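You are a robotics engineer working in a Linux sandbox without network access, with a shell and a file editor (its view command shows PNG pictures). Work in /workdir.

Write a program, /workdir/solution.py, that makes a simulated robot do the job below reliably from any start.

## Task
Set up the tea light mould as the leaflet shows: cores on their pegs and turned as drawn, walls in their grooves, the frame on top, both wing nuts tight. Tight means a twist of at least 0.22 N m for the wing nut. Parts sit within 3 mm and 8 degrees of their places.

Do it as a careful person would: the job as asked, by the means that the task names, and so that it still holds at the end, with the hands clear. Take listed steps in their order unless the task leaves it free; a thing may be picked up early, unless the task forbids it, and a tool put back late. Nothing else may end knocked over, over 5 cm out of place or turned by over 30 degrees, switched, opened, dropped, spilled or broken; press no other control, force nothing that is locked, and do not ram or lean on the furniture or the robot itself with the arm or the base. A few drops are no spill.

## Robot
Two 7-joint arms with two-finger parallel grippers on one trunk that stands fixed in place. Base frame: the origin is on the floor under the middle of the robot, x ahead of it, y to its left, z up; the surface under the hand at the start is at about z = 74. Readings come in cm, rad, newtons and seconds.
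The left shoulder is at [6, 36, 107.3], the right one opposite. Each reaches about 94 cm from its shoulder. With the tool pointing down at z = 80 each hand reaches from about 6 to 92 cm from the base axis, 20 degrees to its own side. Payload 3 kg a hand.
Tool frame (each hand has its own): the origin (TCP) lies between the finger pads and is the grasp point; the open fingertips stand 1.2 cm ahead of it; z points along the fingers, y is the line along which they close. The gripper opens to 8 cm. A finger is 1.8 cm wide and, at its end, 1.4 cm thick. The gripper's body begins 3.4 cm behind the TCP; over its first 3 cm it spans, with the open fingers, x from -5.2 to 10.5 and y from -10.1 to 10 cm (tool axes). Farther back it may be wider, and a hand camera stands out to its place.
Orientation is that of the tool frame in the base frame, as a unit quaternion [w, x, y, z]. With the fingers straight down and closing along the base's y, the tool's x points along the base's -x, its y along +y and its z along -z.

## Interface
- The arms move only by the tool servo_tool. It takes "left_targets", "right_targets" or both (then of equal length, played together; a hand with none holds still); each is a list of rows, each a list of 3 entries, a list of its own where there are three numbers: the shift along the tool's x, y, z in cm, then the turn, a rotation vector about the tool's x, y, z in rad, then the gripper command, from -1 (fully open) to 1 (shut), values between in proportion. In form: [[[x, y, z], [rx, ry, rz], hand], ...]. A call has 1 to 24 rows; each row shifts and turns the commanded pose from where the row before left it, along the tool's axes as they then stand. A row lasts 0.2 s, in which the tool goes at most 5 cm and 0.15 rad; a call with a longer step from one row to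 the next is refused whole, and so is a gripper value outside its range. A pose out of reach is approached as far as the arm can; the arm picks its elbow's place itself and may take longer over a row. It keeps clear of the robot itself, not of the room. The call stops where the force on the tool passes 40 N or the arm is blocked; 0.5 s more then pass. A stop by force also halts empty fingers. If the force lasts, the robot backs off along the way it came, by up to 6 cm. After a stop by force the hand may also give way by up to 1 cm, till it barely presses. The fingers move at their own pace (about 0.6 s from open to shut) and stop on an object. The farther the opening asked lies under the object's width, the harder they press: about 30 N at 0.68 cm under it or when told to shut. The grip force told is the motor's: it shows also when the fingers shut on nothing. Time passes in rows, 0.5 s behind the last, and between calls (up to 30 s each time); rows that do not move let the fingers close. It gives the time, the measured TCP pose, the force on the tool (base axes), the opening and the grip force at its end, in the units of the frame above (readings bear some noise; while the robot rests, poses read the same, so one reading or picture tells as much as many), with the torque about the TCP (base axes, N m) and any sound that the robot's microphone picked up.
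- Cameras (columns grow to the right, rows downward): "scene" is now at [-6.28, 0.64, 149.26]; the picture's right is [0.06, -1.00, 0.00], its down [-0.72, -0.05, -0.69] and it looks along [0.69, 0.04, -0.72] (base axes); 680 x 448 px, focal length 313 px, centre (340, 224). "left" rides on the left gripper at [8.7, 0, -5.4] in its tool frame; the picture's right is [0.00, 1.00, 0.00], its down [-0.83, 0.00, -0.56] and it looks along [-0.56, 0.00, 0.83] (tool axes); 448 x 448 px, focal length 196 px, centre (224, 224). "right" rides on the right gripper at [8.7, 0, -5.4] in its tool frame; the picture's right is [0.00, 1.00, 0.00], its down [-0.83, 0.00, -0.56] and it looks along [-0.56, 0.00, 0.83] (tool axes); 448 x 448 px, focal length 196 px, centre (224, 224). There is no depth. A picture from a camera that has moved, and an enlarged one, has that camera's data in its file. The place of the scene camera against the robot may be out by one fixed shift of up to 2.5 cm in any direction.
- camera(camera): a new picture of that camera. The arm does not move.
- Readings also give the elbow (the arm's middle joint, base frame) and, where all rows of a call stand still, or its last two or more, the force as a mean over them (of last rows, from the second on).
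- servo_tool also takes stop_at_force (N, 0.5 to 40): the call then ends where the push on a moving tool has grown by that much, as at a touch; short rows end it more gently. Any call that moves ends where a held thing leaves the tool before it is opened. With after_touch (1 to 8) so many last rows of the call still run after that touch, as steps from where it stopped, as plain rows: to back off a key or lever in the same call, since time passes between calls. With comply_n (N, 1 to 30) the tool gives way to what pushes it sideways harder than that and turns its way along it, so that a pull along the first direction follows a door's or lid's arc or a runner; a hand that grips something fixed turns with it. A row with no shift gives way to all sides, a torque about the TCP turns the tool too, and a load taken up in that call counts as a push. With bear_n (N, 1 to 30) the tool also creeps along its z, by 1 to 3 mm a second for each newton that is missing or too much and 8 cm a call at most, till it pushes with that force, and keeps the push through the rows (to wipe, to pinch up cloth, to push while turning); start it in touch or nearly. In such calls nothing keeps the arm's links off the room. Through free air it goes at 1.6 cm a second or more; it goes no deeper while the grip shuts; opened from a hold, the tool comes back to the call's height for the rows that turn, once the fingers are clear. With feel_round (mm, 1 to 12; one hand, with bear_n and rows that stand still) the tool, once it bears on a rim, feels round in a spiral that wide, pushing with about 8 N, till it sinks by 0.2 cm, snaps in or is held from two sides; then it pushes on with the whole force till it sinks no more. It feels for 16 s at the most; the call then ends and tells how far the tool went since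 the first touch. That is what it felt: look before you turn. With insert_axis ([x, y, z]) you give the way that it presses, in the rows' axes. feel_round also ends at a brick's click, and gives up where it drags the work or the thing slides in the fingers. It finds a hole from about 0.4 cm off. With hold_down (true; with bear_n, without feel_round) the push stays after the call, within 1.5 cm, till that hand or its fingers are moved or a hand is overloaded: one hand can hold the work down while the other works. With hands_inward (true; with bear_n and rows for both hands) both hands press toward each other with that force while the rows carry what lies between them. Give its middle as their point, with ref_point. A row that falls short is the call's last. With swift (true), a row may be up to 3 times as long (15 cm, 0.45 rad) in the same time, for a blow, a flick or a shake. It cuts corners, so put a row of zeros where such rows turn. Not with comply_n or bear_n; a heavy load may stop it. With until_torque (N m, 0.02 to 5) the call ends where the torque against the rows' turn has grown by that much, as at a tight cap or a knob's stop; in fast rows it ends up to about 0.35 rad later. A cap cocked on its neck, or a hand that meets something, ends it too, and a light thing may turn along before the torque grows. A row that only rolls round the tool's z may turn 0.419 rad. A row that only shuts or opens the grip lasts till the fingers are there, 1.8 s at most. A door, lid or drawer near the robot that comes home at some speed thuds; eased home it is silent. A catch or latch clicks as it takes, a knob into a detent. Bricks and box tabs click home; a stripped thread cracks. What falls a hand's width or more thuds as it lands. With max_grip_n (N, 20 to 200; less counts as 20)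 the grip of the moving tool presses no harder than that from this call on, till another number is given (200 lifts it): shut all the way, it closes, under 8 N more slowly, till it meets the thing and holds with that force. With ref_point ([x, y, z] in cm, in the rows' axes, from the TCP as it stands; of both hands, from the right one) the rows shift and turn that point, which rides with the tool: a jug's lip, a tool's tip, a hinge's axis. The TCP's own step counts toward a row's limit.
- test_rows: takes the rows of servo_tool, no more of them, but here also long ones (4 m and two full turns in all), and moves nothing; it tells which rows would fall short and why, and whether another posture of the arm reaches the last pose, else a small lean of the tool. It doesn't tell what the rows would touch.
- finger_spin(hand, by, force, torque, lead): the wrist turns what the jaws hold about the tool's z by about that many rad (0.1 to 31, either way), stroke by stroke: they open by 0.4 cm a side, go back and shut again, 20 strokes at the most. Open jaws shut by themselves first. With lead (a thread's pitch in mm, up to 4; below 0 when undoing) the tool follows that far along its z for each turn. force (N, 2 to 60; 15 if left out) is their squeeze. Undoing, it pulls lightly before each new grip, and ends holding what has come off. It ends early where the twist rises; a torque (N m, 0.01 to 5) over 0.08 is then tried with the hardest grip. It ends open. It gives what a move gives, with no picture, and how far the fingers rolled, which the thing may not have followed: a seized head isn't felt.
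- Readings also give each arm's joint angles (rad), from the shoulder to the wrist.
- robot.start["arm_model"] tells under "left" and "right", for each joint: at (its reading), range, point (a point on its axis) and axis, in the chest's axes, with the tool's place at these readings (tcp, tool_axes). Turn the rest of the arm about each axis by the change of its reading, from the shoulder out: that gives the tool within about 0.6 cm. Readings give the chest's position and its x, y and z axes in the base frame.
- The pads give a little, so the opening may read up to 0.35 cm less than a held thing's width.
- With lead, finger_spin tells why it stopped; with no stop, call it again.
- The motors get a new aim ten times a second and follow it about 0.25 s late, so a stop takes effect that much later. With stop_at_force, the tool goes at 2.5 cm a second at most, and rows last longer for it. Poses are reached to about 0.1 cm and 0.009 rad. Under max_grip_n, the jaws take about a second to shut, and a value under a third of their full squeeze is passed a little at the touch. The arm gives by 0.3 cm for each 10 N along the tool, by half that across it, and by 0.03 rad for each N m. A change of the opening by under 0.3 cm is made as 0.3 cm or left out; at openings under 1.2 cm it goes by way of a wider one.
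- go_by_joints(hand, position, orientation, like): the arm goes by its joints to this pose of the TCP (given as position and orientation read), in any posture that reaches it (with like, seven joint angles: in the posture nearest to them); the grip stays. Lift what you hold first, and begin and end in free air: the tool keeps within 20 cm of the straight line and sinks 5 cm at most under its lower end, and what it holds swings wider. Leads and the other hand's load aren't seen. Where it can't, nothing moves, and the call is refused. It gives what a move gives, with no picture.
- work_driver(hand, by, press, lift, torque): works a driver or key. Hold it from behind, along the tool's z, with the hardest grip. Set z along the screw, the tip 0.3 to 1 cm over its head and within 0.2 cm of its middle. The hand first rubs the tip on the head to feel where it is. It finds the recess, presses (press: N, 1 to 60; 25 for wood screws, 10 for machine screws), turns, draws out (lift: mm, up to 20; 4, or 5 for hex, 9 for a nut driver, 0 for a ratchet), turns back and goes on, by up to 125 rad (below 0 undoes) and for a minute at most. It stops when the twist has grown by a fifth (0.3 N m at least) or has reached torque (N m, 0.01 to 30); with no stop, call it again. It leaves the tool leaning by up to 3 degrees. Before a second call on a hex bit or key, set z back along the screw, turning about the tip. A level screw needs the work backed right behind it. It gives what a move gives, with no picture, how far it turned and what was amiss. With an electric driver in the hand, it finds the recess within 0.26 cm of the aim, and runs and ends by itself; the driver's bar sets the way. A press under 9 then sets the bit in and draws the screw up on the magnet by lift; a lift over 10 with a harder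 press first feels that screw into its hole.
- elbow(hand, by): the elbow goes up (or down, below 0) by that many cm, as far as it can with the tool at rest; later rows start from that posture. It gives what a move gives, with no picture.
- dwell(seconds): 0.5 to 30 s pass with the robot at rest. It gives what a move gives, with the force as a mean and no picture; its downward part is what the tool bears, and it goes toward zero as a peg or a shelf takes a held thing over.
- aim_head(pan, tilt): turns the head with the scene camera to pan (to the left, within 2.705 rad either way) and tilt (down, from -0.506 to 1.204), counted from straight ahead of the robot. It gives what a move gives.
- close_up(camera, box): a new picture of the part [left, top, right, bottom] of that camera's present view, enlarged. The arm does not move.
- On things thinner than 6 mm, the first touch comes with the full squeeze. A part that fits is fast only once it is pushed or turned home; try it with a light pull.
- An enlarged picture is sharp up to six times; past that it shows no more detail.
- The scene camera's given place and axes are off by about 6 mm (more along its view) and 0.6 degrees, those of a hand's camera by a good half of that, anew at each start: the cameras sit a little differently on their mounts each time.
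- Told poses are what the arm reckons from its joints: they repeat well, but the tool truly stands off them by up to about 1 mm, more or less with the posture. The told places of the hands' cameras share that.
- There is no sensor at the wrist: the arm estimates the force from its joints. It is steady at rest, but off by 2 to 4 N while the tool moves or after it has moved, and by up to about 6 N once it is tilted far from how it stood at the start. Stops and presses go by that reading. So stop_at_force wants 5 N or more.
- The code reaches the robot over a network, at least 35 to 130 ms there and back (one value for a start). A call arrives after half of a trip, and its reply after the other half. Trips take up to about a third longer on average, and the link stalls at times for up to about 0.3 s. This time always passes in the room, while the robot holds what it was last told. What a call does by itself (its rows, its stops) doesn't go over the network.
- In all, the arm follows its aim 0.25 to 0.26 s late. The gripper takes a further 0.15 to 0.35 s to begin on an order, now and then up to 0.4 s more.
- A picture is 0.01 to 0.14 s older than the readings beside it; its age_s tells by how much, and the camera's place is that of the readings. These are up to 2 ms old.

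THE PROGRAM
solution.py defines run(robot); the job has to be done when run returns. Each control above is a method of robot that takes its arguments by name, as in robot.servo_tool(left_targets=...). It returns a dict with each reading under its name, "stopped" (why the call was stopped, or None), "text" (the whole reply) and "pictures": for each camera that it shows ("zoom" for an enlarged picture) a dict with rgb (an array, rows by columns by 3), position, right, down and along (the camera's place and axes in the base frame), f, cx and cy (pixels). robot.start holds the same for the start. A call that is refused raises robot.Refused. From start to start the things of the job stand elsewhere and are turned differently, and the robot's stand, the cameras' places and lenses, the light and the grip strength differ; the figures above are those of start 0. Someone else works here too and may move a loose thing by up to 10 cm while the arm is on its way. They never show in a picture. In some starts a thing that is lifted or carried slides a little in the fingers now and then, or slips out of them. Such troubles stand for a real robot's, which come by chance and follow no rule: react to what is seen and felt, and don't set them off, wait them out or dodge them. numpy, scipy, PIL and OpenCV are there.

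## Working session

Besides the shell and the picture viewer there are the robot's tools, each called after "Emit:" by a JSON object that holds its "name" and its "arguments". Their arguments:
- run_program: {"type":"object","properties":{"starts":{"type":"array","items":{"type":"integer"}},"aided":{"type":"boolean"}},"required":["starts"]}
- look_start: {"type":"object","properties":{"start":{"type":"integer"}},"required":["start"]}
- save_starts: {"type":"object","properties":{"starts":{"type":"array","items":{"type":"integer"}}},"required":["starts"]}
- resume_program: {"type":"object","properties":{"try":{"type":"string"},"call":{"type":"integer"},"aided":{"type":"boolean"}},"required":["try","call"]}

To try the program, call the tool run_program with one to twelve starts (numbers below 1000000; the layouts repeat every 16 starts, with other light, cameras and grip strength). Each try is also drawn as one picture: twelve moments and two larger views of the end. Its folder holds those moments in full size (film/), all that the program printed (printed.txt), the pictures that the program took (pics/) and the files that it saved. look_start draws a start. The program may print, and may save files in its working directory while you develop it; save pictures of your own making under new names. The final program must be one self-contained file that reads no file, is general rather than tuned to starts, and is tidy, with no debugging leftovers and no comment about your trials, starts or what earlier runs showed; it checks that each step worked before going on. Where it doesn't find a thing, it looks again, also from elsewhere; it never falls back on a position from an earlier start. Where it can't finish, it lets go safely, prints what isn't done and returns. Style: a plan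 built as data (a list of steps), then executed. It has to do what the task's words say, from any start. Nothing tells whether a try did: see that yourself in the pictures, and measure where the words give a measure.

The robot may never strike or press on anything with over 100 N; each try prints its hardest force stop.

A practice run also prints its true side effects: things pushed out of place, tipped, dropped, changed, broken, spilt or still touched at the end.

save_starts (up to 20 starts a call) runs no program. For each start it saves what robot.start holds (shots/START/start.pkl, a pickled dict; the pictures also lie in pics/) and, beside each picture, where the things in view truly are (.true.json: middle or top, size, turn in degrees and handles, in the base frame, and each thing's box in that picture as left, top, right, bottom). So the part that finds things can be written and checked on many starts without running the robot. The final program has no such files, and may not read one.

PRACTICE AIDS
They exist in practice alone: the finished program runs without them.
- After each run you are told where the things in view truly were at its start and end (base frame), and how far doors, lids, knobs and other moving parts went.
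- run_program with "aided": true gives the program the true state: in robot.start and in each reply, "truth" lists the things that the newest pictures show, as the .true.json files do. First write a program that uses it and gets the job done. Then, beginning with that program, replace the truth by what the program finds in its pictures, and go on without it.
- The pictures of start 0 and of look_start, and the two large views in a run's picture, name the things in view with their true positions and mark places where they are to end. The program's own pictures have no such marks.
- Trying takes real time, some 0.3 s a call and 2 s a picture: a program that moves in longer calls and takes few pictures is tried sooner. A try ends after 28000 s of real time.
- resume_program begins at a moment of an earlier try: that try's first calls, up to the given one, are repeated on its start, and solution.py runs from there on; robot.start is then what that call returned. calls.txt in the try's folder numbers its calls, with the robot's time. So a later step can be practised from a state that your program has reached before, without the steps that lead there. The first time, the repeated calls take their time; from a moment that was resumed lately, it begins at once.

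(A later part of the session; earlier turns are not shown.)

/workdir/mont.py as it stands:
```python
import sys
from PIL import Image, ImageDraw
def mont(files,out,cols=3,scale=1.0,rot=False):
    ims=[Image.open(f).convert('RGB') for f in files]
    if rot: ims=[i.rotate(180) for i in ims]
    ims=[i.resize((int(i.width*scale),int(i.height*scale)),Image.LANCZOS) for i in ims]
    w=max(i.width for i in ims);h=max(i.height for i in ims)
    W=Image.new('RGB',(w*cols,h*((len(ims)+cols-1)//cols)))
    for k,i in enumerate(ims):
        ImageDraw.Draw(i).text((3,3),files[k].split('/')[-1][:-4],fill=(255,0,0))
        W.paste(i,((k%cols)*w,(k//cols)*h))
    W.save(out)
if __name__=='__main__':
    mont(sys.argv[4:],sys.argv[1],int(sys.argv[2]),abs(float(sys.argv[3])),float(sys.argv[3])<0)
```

View /tmp/a.png

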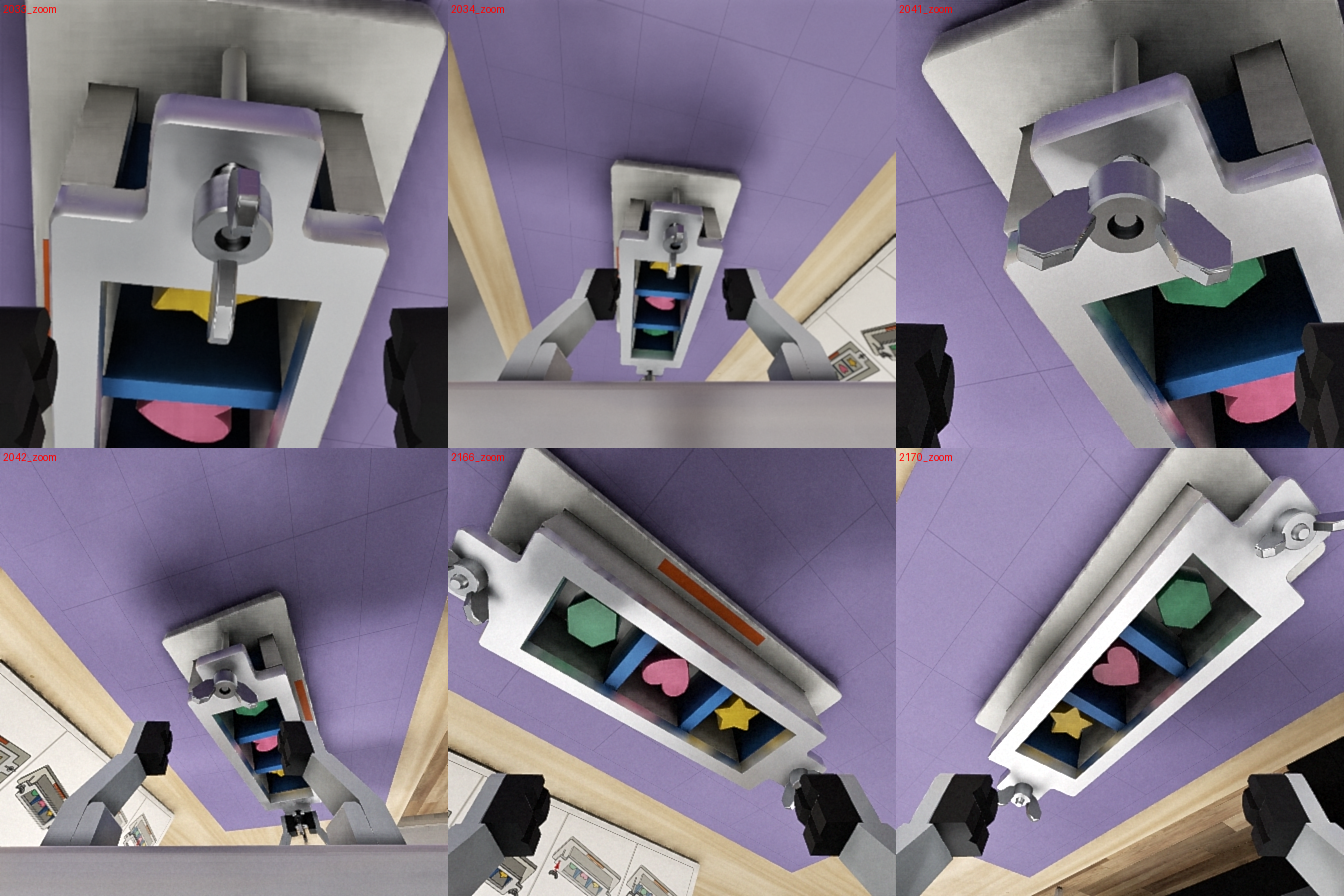

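View /workdir/runs/065_start720/film.png

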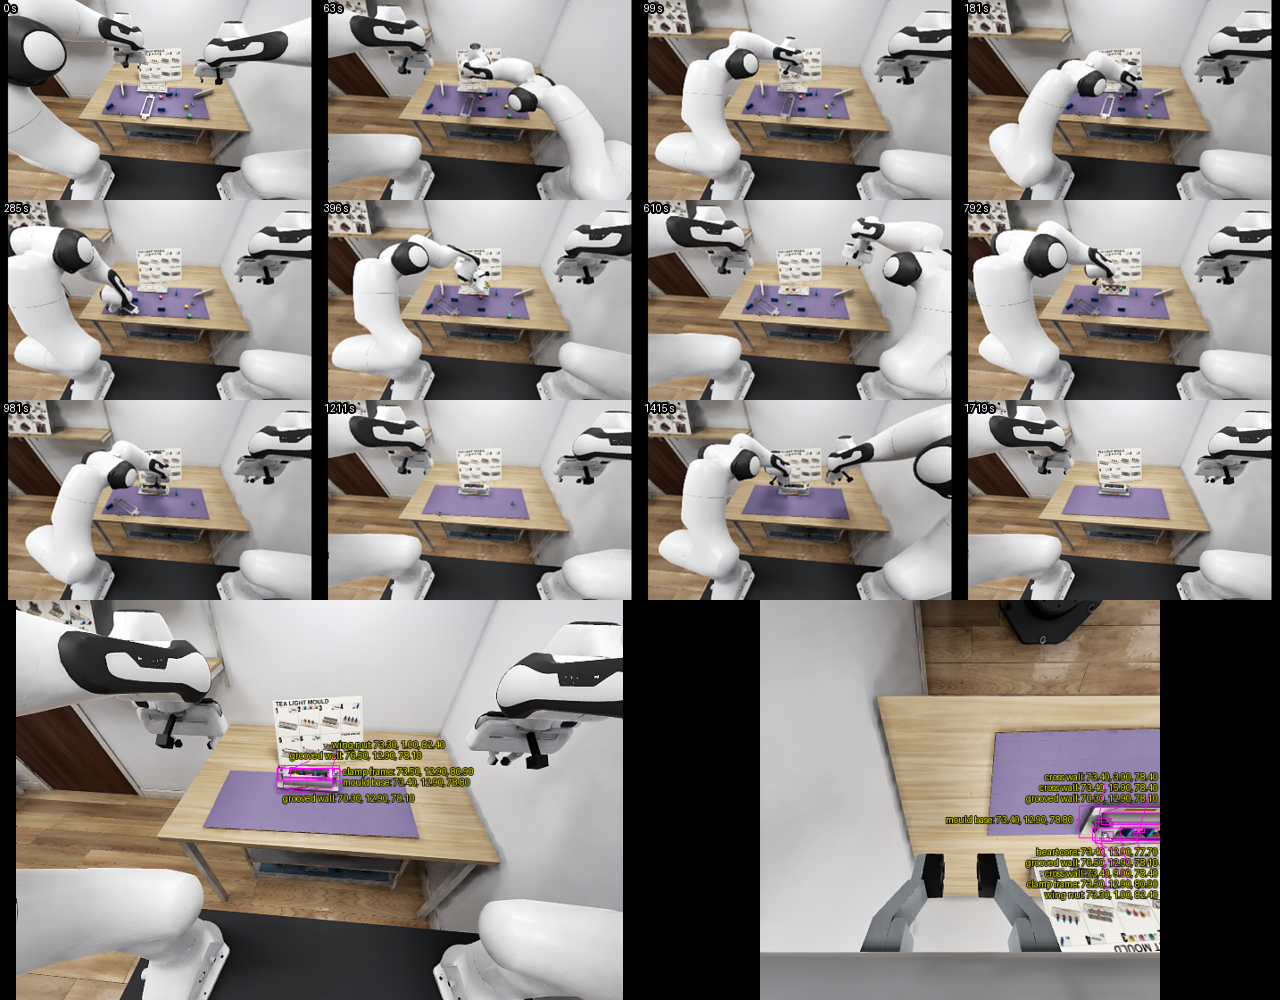

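```bash
cd /workdir && sed -n 95,263p src/e_arm.py; ls *.py
```

```text
            want = miss - np.einsum("njk,nj->nk", J, pull)
            normal = np.swapaxes(J, 1, 2) @ J + 0.003 * np.eye(6)
            step = pull + (J @ np.linalg.solve(normal, want[..., None]))[..., 0]
            q[:, :6] += step / np.maximum(1, np.abs(step).max(1, keepdims=True) / 0.4)
            q = q.clip(self.limits[:, 0] + 0.06, self.limits[:, 1] - 0.06)
            q[:, 3] = q[:, 3].clip(0.6, None)
        roll = np.arctan2(np.sum(np.cross(T[:, :3, 0], tools[:, :3, 0]) * axes[:, 6], -1),
                          np.sum(T[:, :3, 0] * tools[:, :3, 0], -1))
        middle, half = self.limits[6].mean(), np.ptp(self.limits[6]) / 2
        q[:, 6] = middle + (roll - middle + np.pi) % (2 * np.pi) - np.pi
        return q, (np.linalg.norm(miss, axis=1) < 0.006) & (np.abs(q[:, 6] - middle) < half - margin)

    def track(self, tools):
        """The joint angles with which the arm will follow the poses: it moves its joints least."""
        rows = [self.joints]
        for tool in np.repeat(tools, 2, axis=0):
            T, points, axes = (v[0] for v in self.forward(rows[-1][None]))
            J = np.c_[np.cross(axes, T[:3, 3] - points), 30 * axes].T
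            rows.append(rows[-1] + np.linalg.pinv(J) @ (difference(tool, T) * np.repeat((1, 30), 3)))
        return np.array(rows[2::2])

    def roll_room(self):
        """How far the tool can still roll backwards and forwards about its z."""
        room = np.abs(self.limits[6] - self.joints[6]) - 0.2
        return room if self.axes[6] @ self.zero_tool[:3, 2] > 0 else room[::-1]

    def slack(self, q):
        return np.minimum(q - self.limits[:, 0], self.limits[:, 1] - q)

    def strain(self, q):
        """A cost for postures near the stretched arm or a joint's limit."""
        return 6 * np.maximum(0, 1.1 - q[:, 3]) + 4 * np.maximum(0, 0.5 - self.slack(q)).sum(1)

    def links(self, q):
        """The middles of the balls of LINKS."""
        _, points, axes = self.forward(q)
        return np.stack([(1 - s) * points[:, 3] + s * points[:, 5] - self.sign * aside * axes[:, 5 if s else 3]
                         for s, aside, _ in LINKS], 1)

    def skin(self, tool=None, q=None):
        """Points on the hand and the arm, as they stand or at a pose."""
        tool, q = (self.tool, self.joints) if tool is None else (tool, q)
        ball = unit(lattice(1, 1, 1, step=0.5))
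        arm = self.links(q[None])[0][:, None] + LINKS[:, 2, None, None] * ball
        hand = [apply(tool, PALM.skin)] + [apply(T, FINGER.skin) for T in finger_poses(tool, self.gap)]
        return np.vstack(hand + list(arm))

    # ------------------------------------------------------------ moving

    def call(self, name, **arguments):
        reply = getattr(self.robot, name)(**arguments)
        self.readings.update(reply)
        if self.load is not None:
            self.load.thing.pose = self.tool @ inverse(self.load.grasp)
        return reply

    def rows(self, poses):
        steps = [inverse(A) @ B for A, B in zip(poses, poses[1:])]
        return {self.side + "_targets": [[T[:3, 3].tolist(), turn_vector(T[:3, :3]).tolist(), self.order]
                                         for T in steps]}

    def can_follow(self, path):
        some = np.unique(np.linspace(0, len(path) - 1, 25).round().astype(int))
        reply = self.robot.test_rows(**self.rows([path[k] for k in some]))
        return "row" not in str(reply.get(self.side + " hand would fall short"))

    def follow(self, path, step=4.5, **options):
        """Moves through the poses; tells why it stopped early, if it did."""
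        poses = [self.aim]
        for goal in path:
            poses += between(poses[-1], goal, step, 0.135 if self.load is None else 0.1)
        for first in range(0, len(poses) - 1, 24):
            stopped = self.stretch(poses[first:first + 25], **options)
            if stopped:
                return stopped
        return None

    def stretch(self, poses, **options):
        """One call's worth of poses; a small miss at their end is made up for once."""
        goal = poses[-1]
        for _ in range(2):
            stopped = self.call("servo_tool", **self.rows([self.aim, *poses[1:]]), **options)["stopped"]
            distance, angle = apart(self.tool, goal)
            there = not stopped and distance < 0.3 and angle < 0.03
            self.aim = nudged(goal, 0.3 * difference(self.tool, goal)) if there else self.tool
            self.check_load()
            if there or stopped or distance > 2 or angle > 0.2:
                break
            poses = [self.aim, *between(self.aim, goal, 1.0, 0.1)]
        return stopped or (None if distance < 0.5 and angle < 0.05 else FELL_SHORT)

    def check_load(self):
        if self.load is not None and self.gap < self.load.width - 0.7:
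            thing, self.load = self.load.thing, None
            raise Lost(thing, "slipped out of the fingers")

    def arrives(self, path, step=4.5, **options):
        """Moves through the poses, none of which should touch; tells whether the arm reached that far."""
        stopped = self.follow(path, step, **options)
        if stopped and stopped != FELL_SHORT:
            raise Trouble(f"a move of the {self.side} arm ended early: {stopped}")
        return not stopped

    def go(self, *path, **options):
        if not self.arrives(path, **options):
            self.missed.append(path[-1])
            raise Trouble(f"the {self.side} arm fell short")

    def arrives_by_legs(self, way):
        """Like arrives, in short legs between which an elbow that has strayed far is brought back."""
        for leg in np.array_split(np.array(way), -(-len(way) // LEG)) if way else ():
            elbow = self.forward(self.solve(self.aim[None], margin=0)[0])[1][0, 3]
            if np.linalg.norm(elbow - self.readings[self.side + "_elbow"]) > MOST_STRAY:
                note("  stray", self.side, self.aim[:3, 3], elbow, self.readings[self.side + "_elbow"], self.joints)
                self.straighten()
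            if not self.arrives(leg):
                return False
        return True

    def straighten(self):
        """Brings the elbow back on top, from where it has wandered, with the tool where it is."""
        q, reached = self.solve(self.aim[None], margin=0)
        count = int(np.abs(q[0] - self.joints).max() / 0.25 + 0.2) * reached[0]
        x, y, z, w = Rotation.from_matrix(self.aim[:3, :3]).as_quat().tolist()
        for like in np.linspace(self.joints, q[0], count + 1)[1:]:
            with contextlib.suppress(self.robot.Refused):
                self.call("go_by_joints", hand=self.side, position=self.aim[:3, 3].tolist(),
                          orientation=[w, x, y, z], like=like.tolist())
            self.check_load()

    def press(self, force, rub=(), **options):
        """Creeps straight down till the tool bears with the force, and rubs along by the given shifts."""
        rows = [[(shift @ self.tool[:3, :3]).tolist(), [0, 0, 0], self.order] for shift in [0 * Z] * 5 + list(rub)]
        self.call("servo_tool", **{self.side + "_targets": rows}, bear_n=force,
                  insert_axis=(-self.tool[2, :3]).tolist(), **options)
        self.aim = self.tool
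        self.check_load()

    def roll(self, angle, step=0.4, **options):
        """Rolls the tool about its z; tells how far it came, and why it stopped early, if it did."""
        count, goal = int(np.clip(np.ceil(abs(angle) / step), 1, 24)), self.aim @ pose(R=turn(angle * Z))
        rows = [[[0, 0, 0], [0, 0, angle / count], self.order]] * count
        halfway = self.tool @ pose(R=turn(angle / 2 * Z))
        stopped = self.call("servo_tool", **{self.side + "_targets": rows}, **options)["stopped"]
        self.aim = self.tool if stopped or apart(self.tool, goal)[1] > 0.05 else goal
        return angle / 2 + turn_vector((inverse(halfway) @ self.tool)[:3, :3])[2], stopped

    def set_gap(self, gap, **options):
        self.opening = min(gap, FULL_GAP)
        still = [[[0, 0, 0], [0, 0, 0], self.order]] * 3
        self.call("servo_tool", **{self.side + "_targets": still}, **options)

    def shut(self):
        self.set_gap(0, max_grip_n=GRIP_FORCE)

    # ------------------------------------------------------------ looking

    def view(self, about=None, radius=0.0):
        """The hand camera's picture, or its enlarged part that shows a ball."""
        if about is None:
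            picture = self.call("camera", camera=self.side)["pictures"][self.side]
        else:
            local = apply(inverse(self.tool @ CAMERA @ self.mount), about)
            scale = CAMERA_FOCUS / max(local[2], 1.0)
            half = np.clip(radius * scale * np.linalg.norm(local) / max(local[2], 1.0), 38, CAMERA_SIZE / 2)
            u, v = np.clip(CAMERA_SIZE / 2 + scale * local[:2], half, CAMERA_SIZE - half)
            frame = [int(u - half), int(v - half), int(u + half), int(v + half)]
            picture = self.call("close_up", camera=self.side, box=frame)["pictures"]["zoom"]
        return View(picture, self.cast, self.mount, self.bodies)
restored
solution.py PROBE again: restore cp final_v5.py solution.py
restored
solution.py = DEV build (batch 063); restore cp final_v5.py solution.py
restored
restored
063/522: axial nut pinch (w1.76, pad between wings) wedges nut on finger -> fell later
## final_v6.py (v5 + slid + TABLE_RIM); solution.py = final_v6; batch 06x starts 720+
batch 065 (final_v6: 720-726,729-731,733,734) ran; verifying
_sol.py
build.py
cat_im.py
d1.py
d2.py
d3.py
d4.py
dev.py
dev_cp.py
dev_ik.py
dev_nut.py
dev_run.py
dev_x.py
dims.py
dv.py
final_v1.py
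final_v2.py
final_v3.py
final_v4.py
final_v5.py
final_v6.py
lib0.py
mkcp.py
mont.py
off.py
probe_torque.py
probe_torque2.py
solution.py
sub.py
t1.py
t_as.py
t_bias.py
t_bias2.py
t_cal.py
t_cal2.py
t_cal3.py
t_dims.py
t_dims2.py
t_g.py
t_h.py
t_ho.py
t_ik.py
t_loc.py
t_n.py
t_p.py
t_plan.py
t_push.py
t_r.py
t_rest.py
t_route.py
t_scan.py
t_show.py
t_slip.py
t_stripe.py
t_survey.py
t_w.py
t_w2.py
tab.py
vt.py
```

```bash
cd /workdir && for d in runs/059* runs/06[0-2]* runs/064*; do echo "== $d $(wc -l < $d/calls.txt) calls"; head -c 600 $d/printed.txt; echo; head -c 500 $d/solution.py | head -12; done 2>/dev/null | cut -c1-260 | head -90; echo; for d in runs/*_start{0,16,32,208,304,400,512,608,624,640,656,672,704}; do [ -d $d ] && echo $d $(ls $d | grep -c log.txt) $(grep -c -i "40 N\|force on the tool" $d/log.txt 2>/dev/null); done | tail -22
```

```text
== runs/059_start705 374 calls
left_position [38.64, -0.68, 85.4]
right_position [46.0, -35.01, 112.0]
left_orientation [-0.012, 0.914, 0.406, 0.005]
right_orientation [-0.001, -0.001, 1.0, -0.001]
left_force [0.1, -2.7, -1.6]
right_force [-1.2, -1.3, -2.3]
left_finger_gap 1.18
right_finger_gap 8.0
time 526.5
scene {'name': 'mould base', 'centre': [49.2, 21.7, 78.8], 'size': [27.0, 10.8, 8.0], 'yaw': -99.0, 'tilt': 0, 'foot_top_z': [74.8, 82.8]}
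scene {'name': 'grooved wall', 'centre': [52.2, 21.2, 78.1], 'size': [21.0, 1.2, 4.5], 'yaw': 81.0, 'tilt': 0, 'foot_top_z': [75.9, 80.4]}
scene {'name': 'grooved wall', 'centre': [
def run(robot):
    s = robot.start
    for k in ("left_position", "right_position", "left_orientation", "right_orientation", "left_force", "right_force", "left_finger_gap", "right_finger_gap", "time"):
        print(k, s.get(k))
    for cam in ("scene", "left", "right"):
        r = robot.camera(camera=cam)
        for t in r.get("truth", []):
            if "wall" in str(t) and "grooved" in str(t) or "mould base" in str(t):
                print(cam, str(t)[:260])
== runs/060_start705 373 calls
left_position [35.66, -11.07, 85.45]
right_position [45.99, -35.01, 112.01]
left_orientation [-0.011, 0.998, 0.066, -0.001]
right_orientation [-0.001, -0.001, 1.0, -0.001]
left_force [-0.6, -1.1, -2.3]
right_force [-1.5, -1.1, -2.1]
left_finger_gap 1.15
right_finger_gap 8.0
time 524.3
scene {'name': 'mould base', 'centre': [51.2, 9.8, 78.8], 'size': [27.0, 10.8, 8.0], 'yaw': -90.0, 'tilt': 0, 'foot_top_z': [74.8, 82.8]}
scene {'name': 'grooved wall', 'centre': [54.3, 9.8, 78.1], 'size': [21.0, 1.2, 4.5], 'yaw': 90.0, 'tilt': 0, 'foot_top_z': [75.9, 80.4]}
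scene {'name': 'grooved wall', 'centre
def run(robot):
    s = robot.start
    for k in ("left_position", "right_position", "left_orientation", "right_orientation", "left_force", "right_force", "left_finger_gap", "right_finger_gap", "time"):
        print(k, s.get(k))
    for cam in ("scene", "left", "right"):
        r = robot.camera(camera=cam)
        for t in r.get("truth", []):
            if "wall" in str(t) and "grooved" in str(t) or "mould base" in str(t):
                print(cam, str(t)[:260])
== runs/061_start710 385 calls
time: 529.3
left_position: [49.69, 34.91, 82.15]
left_orientation: [0.001, -0.009, 1.0, 0.0]
left_force: [-0.1, 0.1, 0.8]
left_ft_torque: [-0.04, 0.1, 0.19]
left_finger_gap: 0.0
left_grasp_force: 26.4
left_joint angles: [0.047, 0.209, -0.021, 2.602, 0.014, 0.33, 0.031]
left_elbow: [20.62, 35.48, 136.51]
right_position: [46.04, -39.98, 112.03]
right_orientation: [0.0, -0.001, 1.0, -0.002]
right_force: [-0.2, 0.1, -1.1]
right_ft_torque: [-0.32, 0.03, 0.02]
right_finger_gap: 8.0
right_grasp_force: 0.1
right_joint angles: [-0.124, -0.482, 0.023, 2.429, 0.007, 1.194, -0.106]
right_elbow: [-1.3, -34
def run(robot):
    s = robot.start
    print(s.get("text", "")[:700])
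    r = robot.camera(camera="scene")
    robot.camera(camera="left")
    robot.camera(camera="right")
    for t in r.get("truth", []):
        if "grooved" in str(t):
            print(str(t)[:260])
== runs/062_start710 381 calls
stopped in row 3 (left hand): the held thing left the tool; the commanded pose is now the measured one time: 528.5
left_position: [49.69, 34.9, 81.12]
left_orientation: [0.001, -0.009, 1.0, 0.0]
left_force: [0.1, 0.3, 1.1]
left_ft_torque: [-0.14, 0.07, 0.17]
left_finger_gap: 0.0
left_grasp_force: 26.4
left_joint angles: [0.047, 0.243, -0.019, 2.597, 0.016, 0.302, 0.031]
left_elbow: [21.62, 35.38, 136.01]
right_position: [46.03, -39.97, 112.02]
right_orientation: [0.0, -0.001, 1.0, -0.002]
right_force: [-0.3, 0.5, -0.8

def run(robot):
    s = robot.start
    print(s.get("stopped"), s.get("text", "")[:420])
== runs/064_start518 1279 calls
The mould is set up.

runs/005_start0 0
runs/030_start0 1 0
runs/031_start0 1 0
runs/034_start16 1 0
runs/039_start32 1 1
runs/041_start208 1 0
runs/043_start304 1 0
runs/046_start400 0
runs/049_start512 0
runs/051_start512 1 0
runs/052_start608 1 1
runs/054_start608 1 0
runs/054_start624 1 0
runs/054_start640 1 0
runs/055_start656 0
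runs/057_start656 1 0
runs/058_start704 0
```

```bash
cd /workdir && cat dev.py | head -70; grep -il "passed 40\|over 40\|40 N" runs/0[3-6]*/log.txt | head -20; grep -ih "40 N" runs/0[3-6]*/log.txt | cut -c1-260 | head -20
```

```text
import time as _time, pickle as _pickle, traceback as _tb
from PIL import Image as _Image
np.set_printoptions(precision=2, suppress=True, linewidth=200)
_T0 = _time.time(); _N = [0]; _JOB = []
_LOG = open('log.txt', 'w')
def note(*a): print('%4.0f' % (_time.time() - _T0), *a, flush=True, file=_LOG)
def _overlay(name, kind, at, views, others):
    ims = []
    for v in views[:4]:
        im = v.rgb.astype(np.uint8).copy()
        e = Edges(v, kind.solid, at, 0.1, others); uv = v.project(e.p)[0]
        for (a, b), s in zip(uv, e.support): cv2.circle(im, (int(a * 16), int(b * 16)), 14, (0, 255, 0) if s > .5 else (255, 0, 0), -1, cv2.LINE_AA, 4)
        ims.append(cv2.resize(im, (448, 448)))
    _N[0] += 1; f = 'o%03d_%s_%s.jpg' % (_N[0], name, kind.name.split()[0]); _Image.fromarray(np.hstack(ims)).save(f, quality=88); return f
def _slim(views):
    import copy
    out = []
    for v in views:
        v = copy.copy(v); v.blurs = {}; v.rgb = v.rgb.astype(np.uint8); v.shade = v.shade.astype(np.uint8); v.bodies = [('FINGER' if s is FINGER else 'PALM_FRONT', T) for s, T in v.bodies]; out.append(v.__dict__)
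    return out
def _wstate(W):
    d = lambda t: t and (t.kind.name, t.pose, t.socket_seen)
    return dict(board=d(W.board), leaflet=d(W.leaflet), base=d(W.base), wall_y=W.wall_y, loose=[d(t) for t in W.loose], placed=[d(t) for t in W.placed])
def _keep(f, **k):
    _pickle.dump(dict(k, world=_wstate(_JOB[-1].world)), open(f[:-4] + '.pkl', 'wb'))
_tracked = tracked
def tracked(kind, at, views, others, weights, *k, **kw):
    m = _tracked(kind, at, views, others, weights, *k, **kw)
    if isinstance(kind, Assembly): kind.name, kind.pivot = BASE.name, BASE.pivot
    f = _overlay('tr', kind, m.pose, views, others); d = difference(m.pose @ pose(kind.pivot), at @ pose(kind.pivot))
    _keep(f, kind=kind.name, at=at, views=_slim(views), weights=weights)
    note('   ', f[:-4], 'e%.2f c%.2f' % (m.edges, m.colour), d[:3], np.degrees(d[3:]).round(1)); return m
_locate = World.locate
def _loc(self, thing, views, **k):
    m = _locate(self, thing, views, **k); kind = thing.kind
    f = _overlay('loc', kind, m.pose, views, self.bodies([thing])); p = apply(m.pose, kind.pivot)
    _keep(f, kind=kind.name, at=thing.pose, views=_slim(views))
    note('   ', f[:-4], 'e%.2f c%.2f' % (m.edges, m.colour), p, 'moved', p - thing.middle, 'up', m.pose[2, :3], 'off level %.2f' % mismatch(kind, m.pose, self.laid(kind, m.pose))); return m
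World.locate = _loc
_nm = Planner.next_move
def _next(self, thing, step, offers, *a, **k):
    m = _nm(self, thing, step, offers, *a, **k)
    if m.arm: note('  move', thing.kind.name, m.arm.side, 'cost %.1f w%.2f tilt %.0f>%.0f' % (m.cost, m.width, np.degrees(tilt(thing.pose @ m.grasp)), np.degrees(tilt(m.to @ m.grasp))), 'home' if m.home else m.to[:3, 3], 'grasp', m.grasp[:3, 3])
    return m
Planner.next_move = _next
def _wrap(cls, name, after):
    f = getattr(cls, name)
    def g(self, *a, **k):
        r = f(self, *a, **k); after(self, r, *a); return r
    setattr(cls, name, g)
_wrap(Job, '__init__', lambda j, r, *a: _JOB.append(j))
_wrap(Job, 'calibrate', lambda j, r, arm, *a: note('mount', arm.side, difference(arm.mount, np.eye(4)) * [1, 1, 1, 57, 57, 57], 'base', j.world.base.pose[:3, 3], 'yaw %.2f' % np.degrees(np.arctan2(*j.world.base.pose[1::-1, 0]))))
_TRUTH = {}
def _fp(j, r, views):
    _N[0] += 1; _keep('o%03d_survey.jpg' % _N[0], kind='wing nut', at=None, views=_slim(views), truth=_TRUTH.get('all'))
_wrap(Job, 'find_parts', _fp)
_wrap(Job, 'find_parts', lambda j, r, *a: note('parts', ' '.join('%s(%.1f,%.1f)' % (t.kind.name[:4], *t.middle[:2]) for t in j.world.loose)))
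_wrap(Arm, 'shut', lambda a, r: note('  gap %.2f' % a.gap, a.readings[a.side + '_grasp_force'], a.readings[a.side + '_force']))
_call = Arm.call
def _c(self, name, **k):
    q0 = self.joints; r = _call(self, name, **k)
    if name == 'go_by_joints' and (np.abs(q0 - self.joints).max() > 0.6 or np.abs(self.joints - k['like']).max() > 0.1): note('  gbj', self.side, q0, self.joints, np.array(k['like']))
    if r.get('truth'):
        _TRUTH['last'] = r['truth']
        if name == 'camera': _TRUTH['all'] = (_TRUTH.get('all', []) + [r['truth']])[-4:]
    if r.get('stopped') and 'as much as was asked' not in r['stopped']: note('  STOP', name, r['stopped'][:(300 if 'limit' in r['stopped'] else 90)], *([self.tool[:3, 3], self.joints, r[self.side + '_elbow'], r[self.side + '_force']] if 'sank' not in r['stopped'] else []))
    for line in r.get('text', '').splitlines():
        if any(w in line.lower() for w in ('sound', 'heard', 'thud', 'click', 'crack')): note('  SOUND', line[:120])
    return r
Arm.call = _c
runs/034_start20/log.txt
runs/039_start32/log.txt
runs/051_start518/log.txt
runs/052_start608/log.txt
 613   STOP servo_tool stopped in row 5 (left hand): the force on the tool passed its limit at 40 N (the readings [60.86  8.73 78.51] [ 0.27  0.65  0.19  1.95 -0.18  0.57 -2.52] [30.29, 27.81, 127.52] [-0.4, -0.5, 0.6]
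1490 stroke right h0.62 came 2.40 None [0.18, -0.03, 0.25] [[0.1, -2.8, -0.9], [-1.6, 4.2, -0.1]]
 129   STOP servo_tool stopped in row 7 (left hand): the force on the tool passed its limit at 40 N (the readings [36.66  3.1  76.06] [ 0.54  0.44  0.21  2.51 -0.39  0.22 -0.44] [22.89, 23.89, 132.51] [0.9, -0.9, -0.4]
 411   STOP servo_tool stopped in row 6 (left hand): the force on the tool passed its limit at 40 N (the readings are from after the stop); the commanded pose is now the measured one [74.95 14.08 77.84] [ 0.33  0.86 -0.02  1.64 -0.18  0.4   0.49] [33.81, 26.68
```

```bash
cd /workdir && for f in runs/039_start32 runs/052_start608; do echo == $f; grep -B7 -A7 "limit at 40 N" $f/log.txt | cut -c1-230; done; echo; grep -n "limit at 40" runs/0[4-6]*/printed.txt | cut -c1-200
```

```text
== runs/039_start32
== runs/052_start608
 358     o012_tr_clamp e0.90 c0.81 [ 0.01 -0.01  0.  ] [ 0.  0. -0.]
 365   gap 1.18 34.2 [-0.9, 0.7, 2.8]
 369     o013_tr_clamp e0.87 c0.85 [-0.05  0.01  0.05] [ 0.2 -0.   0. ]
 385     o014_tr_clamp e0.89 c0.80 [ 0.08  0.11 -0.03] [ 0.  -0.1  0. ]
 394 STEP base within reach of both hands cp 156
 402     o015_tr_mould e0.89 c0.80 [-0.03 -0.03 -0.  ] [ 0.  -0.   0.2]
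 407   gap 0.80 33.8 [-2.0, 0.3, 3.5]
 411   STOP servo_tool stopped in row 6 (left hand): the force on the tool passed its limit at 40 N (the readings are from after the stop); the commanded pose is now the measured one [74.95 14.08 77.84] [ 0.33  0.86 -0.02  1.64 -0
 411 drawn [-3.07 -1.68  0.  ] [75.19 14.09 74.8 ] [-1.2, -0.8, 1.8]
 424     o016_tr_mould e0.92 c0.91 [ 0.21  0.05 -0.  ] [ 0.1 -0.   0.3]
 424 STEP star core on its peg cp 175
 438     o017_loc_star e0.85 c0.68 [ 56.19 -14.22  76.05] moved [ 0.11 -0.19 -0.21] up [-0.   -0.03  1.  ] off level 0.15
 439   move star core left cost 2.1 w3.16 tilt 1>0 home grasp [-0.08 -0.12  2.1 ]
 449     o018_tr_star e0.70 c0.72 [-0.04 -0.12  0.  ] [ 0.   0.  -0.4]
 455   gap 3.15 34.0 [-2.1, -2.2, 1.5]
```

```bash
cd /workdir && awk '$2>150 && $2<420 {printf "%s:%s(%.1f)%s ", $1,$2,$2-p,substr($4,1,2)} {p=$2}' runs/065_start720/calls.txt | fold -w 220; echo; echo; awk '$1>150 && $1<180 {printf "%s:%s(%.1f)%s ", $1,$2,$2-p,substr($4,1,2)} {p=$2}' runs/052_start608/calls.txt | fold -w 220; echo; grep -h "drawn" runs/05[2-7]*/log.txt | cut -c1-200;  grep -c "drawn" runs/05[2-7]*/log.txt | grep -v ":0"
```

```text
95:151.6(2.4)se 96:152.9(1.3)go 97:153.0(0.1)cl 98:161.5(8.5)te 99:163.9(2.4)se 100:166.2(2.3)se 101:168.6(2.4)se 102:170.8(2.2)se 103:172.0(1.2)go 104:173.2(1.2)go 105:175.4(2.2)se 106:175.4(0.0)cl 107:176.3(0.9)se 108:
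179.0(2.7)se 109:180.8(1.8)se 110:181.7(0.9)se 111:182.7(1.0)se 112:182.7(0.0)cl 113:189.8(7.1)se 114:189.8(0.0)te 115:192.0(2.2)se 116:192.1(0.1)cl 117:194.9(2.8)se 118:197.4(2.5)se 119:199.4(2.0)se 120:200.6(1.2)se 121
:201.3(0.7)se 122:201.9(0.6)te 123:203.3(1.4)se 124:203.4(0.1)cl 125:203.5(0.1)te 126:205.9(2.4)se 127:208.4(2.5)se 128:208.4(0.0)cl 129:210.9(2.5)te 130:213.5(2.6)se 131:215.9(2.4)se 132:217.2(1.3)go 133:217.3(0.1)cl 13
4:218.8(1.5)se 135:221.6(2.8)se 136:223.1(1.5)se 137:224.3(1.2)se 138:225.4(1.1)se 139:225.5(0.1)cl 140:227.0(1.5)te 141:229.4(2.4)se 142:231.7(2.3)se 143:234.1(2.4)se 144:236.5(2.4)se 145:237.7(1.2)go 146:238.9(1.2)go 1
47:239.0(0.1)cl 148:241.5(2.5)se 149:244.1(2.6)se 150:245.4(1.3)se 151:246.6(1.2)se 152:247.4(0.8)se 153:247.9(0.5)te 154:248.9(1.0)se 155:249.0(0.1)cl 156:249.1(0.1)te 157:251.4(2.3)se 158:253.8(2.4)se 159:255.0(1.2)go 
160:255.0(0.0)cl 161:257.2(2.2)te 162:260.2(3.0)se 163:262.6(2.4)se 164:263.8(1.2)go 165:263.8(0.0)cl 166:265.3(1.5)se 167:268.1(2.8)se 168:269.8(1.7)se 169:271.0(1.2)se 170:272.1(1.1)se 171:272.2(0.1)cl 172:273.7(1.5)te
 173:275.9(2.2)se 174:278.2(2.3)se 175:280.4(2.2)se 176:281.6(1.2)go 177:282.8(1.2)go 178:282.9(0.1)cl 179:285.2(2.3)se 180:287.8(2.6)se 181:289.3(1.5)se 182:290.5(1.2)se 183:291.2(0.7)se 184:291.5(0.3)te 185:293.7(2.2)s
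e 186:295.9(2.2)se 187:298.0(2.1)se 188:299.2(1.2)go 189:300.3(1.1)go 190:300.4(0.1)cl 191:301.3(0.9)se 192:304.0(2.7)se 193:305.6(1.6)se 194:310.3(4.7)se 195:311.7(1.4)se 196:313.5(1.8)se 197:314.6(1.1)se 198:315.6(1.0)
se 199:315.9(0.3)te 200:317.2(1.3)se 201:317.2(0.0)cl 202:317.4(0.2)te 203:319.4(2.0)se 204:321.3(1.9)se 205:322.4(1.1)go 206:322.5(0.1)cl 207:325.1(2.6)te 208:327.8(2.7)se 209:329.8(2.0)se 210:329.9(0.1)te 211:333.2(3.3
)se 212:333.3(0.1)cl 213:333.4(0.1)te 214:336.5(3.1)se 215:338.9(2.4)se 216:340.0(1.1)go 217:340.1(0.1)cl 218:341.8(1.7)te 219:344.4(2.6)se 220:344.5(0.1)te 221:347.6(3.1)se 222:350.0(2.4)se 223:352.4(2.4)se 224:354.6(2.
2)se 225:355.8(1.2)go 226:355.8(0.0)cl 227:356.9(1.1)se 228:359.6(2.7)se 229:361.2(1.6)se 230:362.3(1.1)se 231:364.0(1.7)se 232:364.1(0.1)cl 233:366.1(2.0)te 234:368.4(2.3)se 235:370.9(2.5)se 236:373.3(2.4)se 237:375.4(2
.1)se 238:377.6(2.2)se 239:378.8(1.2)go 240:379.9(1.1)go 241:382.1(2.2)se 242:382.2(0.1)te 243:384.1(1.9)se 244:386.1(2.0)se 245:388.3(2.2)se 246:389.8(1.5)go 247:389.9(0.1)cl 248:390.3(0.4)te 249:392.4(2.1)se 250:394.4(
2.0)se 251:396.4(2.0)se 252:397.7(1.3)go 253:400.1(2.4)te 254:402.3(2.2)se 255:404.5(2.2)se 256:406.6(2.1)se 257:408.8(2.2)se 258:409.9(1.1)go 259:410.0(0.1)cl 260:412.3(2.3)se 261:414.9(2.6)se 262:416.3(1.4)se 263:417.4
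(1.1)se 264:418.2(0.8)se 

151:279.0(0.1)cl 152:281.5(2.5)se 153:284.1(2.6)se 154:285.6(1.5)se 155:286.8(1.2)se 156:287.7(0.9)se 157:288.1(0.4)te 158:293.8(5.7)se 159:295.1(1.3)go 160:296.2(1.1)go 161:296.4(0.2)cl 162:297.4(1.0)se 163:300.2(2.8)se
 164:301.7(1.5)se 165:303.4(1.7)se 166:305.0(1.6)se 167:306.2(1.2)se 168:307.1(0.9)se 169:307.5(0.4)te 170:309.3(1.8)se 171:309.4(0.1)cl 172:309.6(0.2)te 173:313.2(3.6)se 174:314.4(1.2)go 175:314.6(0.2)cl 176:316.4(1.8)t
e 177:319.8(3.4)se 178:320.0(0.2)te 179:322.8(2.8)se 
 411 drawn [-3.07 -1.68  0.  ] [75.19 14.09 74.8 ] [-1.2, -0.8, 1.8]
 265 drawn [-3.07 -1.69  0.  ] [73.34 13.29 78.13] [-1.5, -0.5, -4.1] 0.8
 250 drawn [-3.07 -1.69  0.  ] [73.21 13.16 78.11] [0.7, -0.8, -3.8] 0.8
 244 drawn [-3.07 -1.69  0.  ] [73.55 13.16 78.16] [1.5, 0.2, -4.3] 0.78
 317 drawn [-3.07 -1.69  0.  ] [73.53 13.3  78.15] [0.8, 0.6, -3.0] 0.78
runs/052_start608/log.txt:1
runs/054_start608/log.txt:1
runs/054_start624/log.txt:1
runs/054_start640/log.txt:1
runs/057_start656/log.txt:1
```

```bash
cd /workdir && cat > solution.py <<'E'
def run(robot):
    s = robot.start
    print(s.get("stopped"))
    for k in ("time", "left_position", "left_force", "left_finger_gap", "right_position", "right_force", "right_finger_gap"):
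        print(k, s.get(k))
E
```

```text
(no output)
```

Emit:
{"name": "resume_program", "arguments": {"try": "065_start720", "call": 196}}

```text
start 720: the program ran to its end; ended at 314 s after 0 calls; force stops 0; side effects: tea base is still touched; picture: runs/066_start720/film.png
truly, at the start (base frame, cm): mould base middle [76.6, 14.8, 78.8], turned -89.0 degrees; star core middle [56.2, -14.4, 76.1], turned -103.0 degrees; heart core middle [65.1, 6.3, 76.1], turned 27.0 degrees; hexagon core middle [47.6, -16.0, 76.1], turned -161.0 degrees; grooved wall middle [72.4, 41.7, 77.0], turned 21.0 degrees; grooved wall middle [72.8, -30.7, 77.0], turned -60.0 degrees; cross wall middle [51.8, 5.0, 76.8], turned -179.0 degrees; cross wall middle [51.0, 45.6, 76.8], turned 55.0 degrees; cross wall middle [68.8, -0.5, 76.8], turned 19.0 degrees; cross wall middle [71.7, -6.7, 76.8], turned -91.0 degrees; clamp frame middle [55.7, 16.1, 75.3], turned -5.0 degrees; wing nut middle [45.7, 35.8, 75.5], turned -167.0 degrees; wing nut middle [60.6, -20.1, 75.5], turned 19.0 degrees; work board middle [63.3, 10.0, 74.4], turned -89.0 degrees
truly, at the end (base frame, cm): mould base middle [73.5, 13.2, 78.8], turned -89.0 degrees; star core middle [56.2, -14.4, 76.1], turned -103.0 degrees; heart core middle [65.1, 6.3, 76.1], turned 27.0 degrees; hexagon core middle [47.6, -16.0, 76.1], turned -161.0 degrees; grooved wall middle [72.4, 41.7, 77.0], turned 21.0 degrees; grooved wall middle [72.8, -30.7, 77.0], turned -60.0 degrees; cross wall middle [51.8, 5.0, 76.8], turned -179.0 degrees; cross wall middle [51.0, 45.6, 76.8], turned 55.0 degrees; cross wall middle [59.8, 27.6, 76.8], turned 0.0 degrees; cross wall middle [71.7, -6.7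, 76.8], turned -91.0 degrees; clamp frame middle [53.7, 33.6, 75.3], turned 60.0 degrees; wing nut middle [45.7, 35.8, 75.5], turned -167.0 degrees; wing nut middle [60.6, -20.1, 75.5], turned 19.0 degrees; work board middle [63.3, 10.0, 74.4], turned -89.0 degrees; mould leaflet middle [98.4, 10.0, 87.3], turned -77.0 degrees
None
time 313.5
left_position [73.21, 13.18, 77.84]
left_force [-1.8, -0.3, 2.8]
left_finger_gap 1.38
right_position [45.96, -39.61, 111.95]
right_force [-1.4, -0.7, 1.7]
right_finger_gap 8.0
```

Emit:
{"name": "resume_program", "arguments": {"try": "065_start720", "call": 1170}}

```text
start 720: the program ran to its end; ended at 1717 s after 0 calls; force stops 0; side effects: none; picture: runs/067_start720/film.png
truly, at the start (base frame, cm): mould base middle [76.6, 14.8, 78.8], turned -89.0 degrees; star core middle [56.2, -14.4, 76.1], turned -103.0 degrees; heart core middle [65.1, 6.3, 76.1], turned 27.0 degrees; hexagon core middle [47.6, -16.0, 76.1], turned -161.0 degrees; grooved wall middle [72.4, 41.7, 77.0], turned 21.0 degrees; grooved wall middle [72.8, -30.7, 77.0], turned -60.0 degrees; cross wall middle [51.8, 5.0, 76.8], turned -179.0 degrees; cross wall middle [51.0, 45.6, 76.8], turned 55.0 degrees; cross wall middle [68.8, -0.5, 76.8], turned 19.0 degrees; cross wall middle [71.7, -6.7, 76.8], turned -91.0 degrees; clamp frame middle [55.7, 16.1, 75.3], turned -5.0 degrees; wing nut middle [45.7, 35.8, 75.5], turned -167.0 degrees; wing nut middle [60.6, -20.1, 75.5], turned 19.0 degrees; work board middle [63.3, 10.0, 74.4], turned -89.0 degrees
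truly, at the end (base frame, cm): mould base middle [73.4, 12.9, 78.8], turned -90.0 degrees; heart core middle [73.4, 12.9, 77.7], turned -91.0 degrees; hexagon core middle [59.7, 7.3, 76.3], turned -138.0 degrees; grooved wall middle [76.5, 12.9, 78.1], turned 90.0 degrees; grooved wall middle [70.3, 12.9, 78.1], turned -90.0 degrees; cross wall middle [73.4, 9.9, 78.4], turned -90.0 degrees; cross wall middle [73.4, 15.9, 78.4], turned -90.0 degrees; cross wall middle [73.4, 3.9, 78.4], turned -90.0 degrees; clamp frame middle [73.4, 12.9, 80.9], turned 90.0 degrees; wing nut middle [73.4, 1.0, 82.4], turned 59.0 degrees
None
time 1716.6
left_position [44.8, 37.09, 112.16]
left_force [2.6, -0.7, -0.2]
left_finger_gap 7.98
right_position [46.0, -39.64, 112.01]
right_force [-2.3, 1.5, 0.3]
right_finger_gap 1.9
```

```bash
cd /workdir && cp final_v6.py solution.py && cmp solution.py runs/065_start720/solution.py && echo "same as the tested program" && grep camera runs/065_start720/calls.txt | tr '\n' ';' && n=$(grep camera runs/065_start720/calls.txt | awk '$1>60{print $1; exit}') && echo && echo "survey at $n" && awk -v n=$n '$1>n-45 && $1<=n {printf "%s:%s(%.1f)%s ", $1,$2,$2-p,substr($4,1,2)} {p=$2}' runs/065_start720/calls.txt | fold -w 200 && d=runs/065_start720/pics && k=$(ls $d | grep png | sort -n | grep -n -v zoom | awk -F: '$1>30{print $1; exit}') && f=$(ls $d | grep png | sort -n | sed -n "$((k-5)),${k}p" | sed "s|^|$d/|") && echo && echo $f && python3 mont.py /tmp/a.png 3 0.9 $f
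```

```text
same as the tested program
3 3.0 s camera;8 6.5 s camera;11 8.5 s camera;17 14.6 s camera;20 17.4 s camera;390 581.9 s camera;393 584.6 s camera;398 590.2 s camera;401 592.2 s camera;
survey at 390
346:519.4(1.1)se 347:520.2(0.8)se 348:520.5(0.3)te 349:522.1(1.6)se 350:522.1(0.0)cl 351:522.3(0.2)te 352:524.2(1.9)se 353:526.2(2.0)se 354:526.3(0.1)cl 355:528.3(2.0)te 356:530.8(2.5)se 357:530.9(0.1
)te 358:533.5(2.6)se 359:533.5(0.0)cl 360:533.7(0.2)te 361:535.8(2.1)se 362:538.0(2.2)se 363:540.0(2.0)se 364:540.1(0.1)cl 365:542.4(2.3)te 366:544.7(2.3)se 367:547.1(2.4)se 368:549.4(2.3)se 369:549.6
(0.2)te 370:551.7(2.1)se 371:554.0(2.3)se 372:554.0(0.0)cl 373:555.3(1.3)se 374:558.0(2.7)se 375:559.2(1.2)se 376:560.0(0.8)se 377:564.9(4.9)se 378:565.0(0.1)te 379:567.1(2.1)se 380:568.3(1.2)go 381:5
68.4(0.1)cl 382:570.7(2.3)se 383:573.5(2.8)se 384:574.9(1.4)se 385:576.0(1.1)se 386:576.8(0.8)se 387:576.9(0.1)te 388:579.4(2.5)se 389:581.8(2.4)se 390:581.9(0.1)ca 
runs/065_start720/pics/394_zoom.png runs/065_start720/pics/399_zoom.png runs/065_start720/pics/404_zoom.png runs/065_start720/pics/413_zoom.png runs/065_start720/pics/422_zoom.png runs/065_start720/pics/432_left.png
```

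View /tmp/a.png

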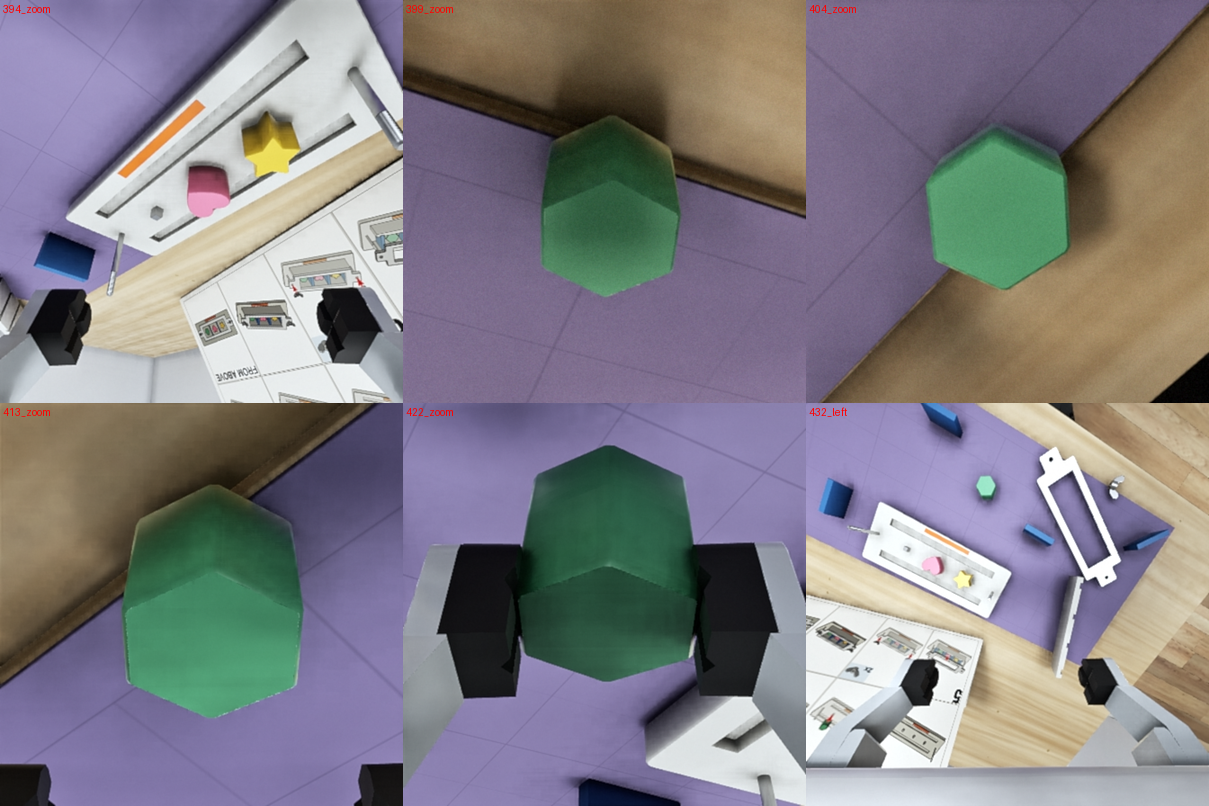

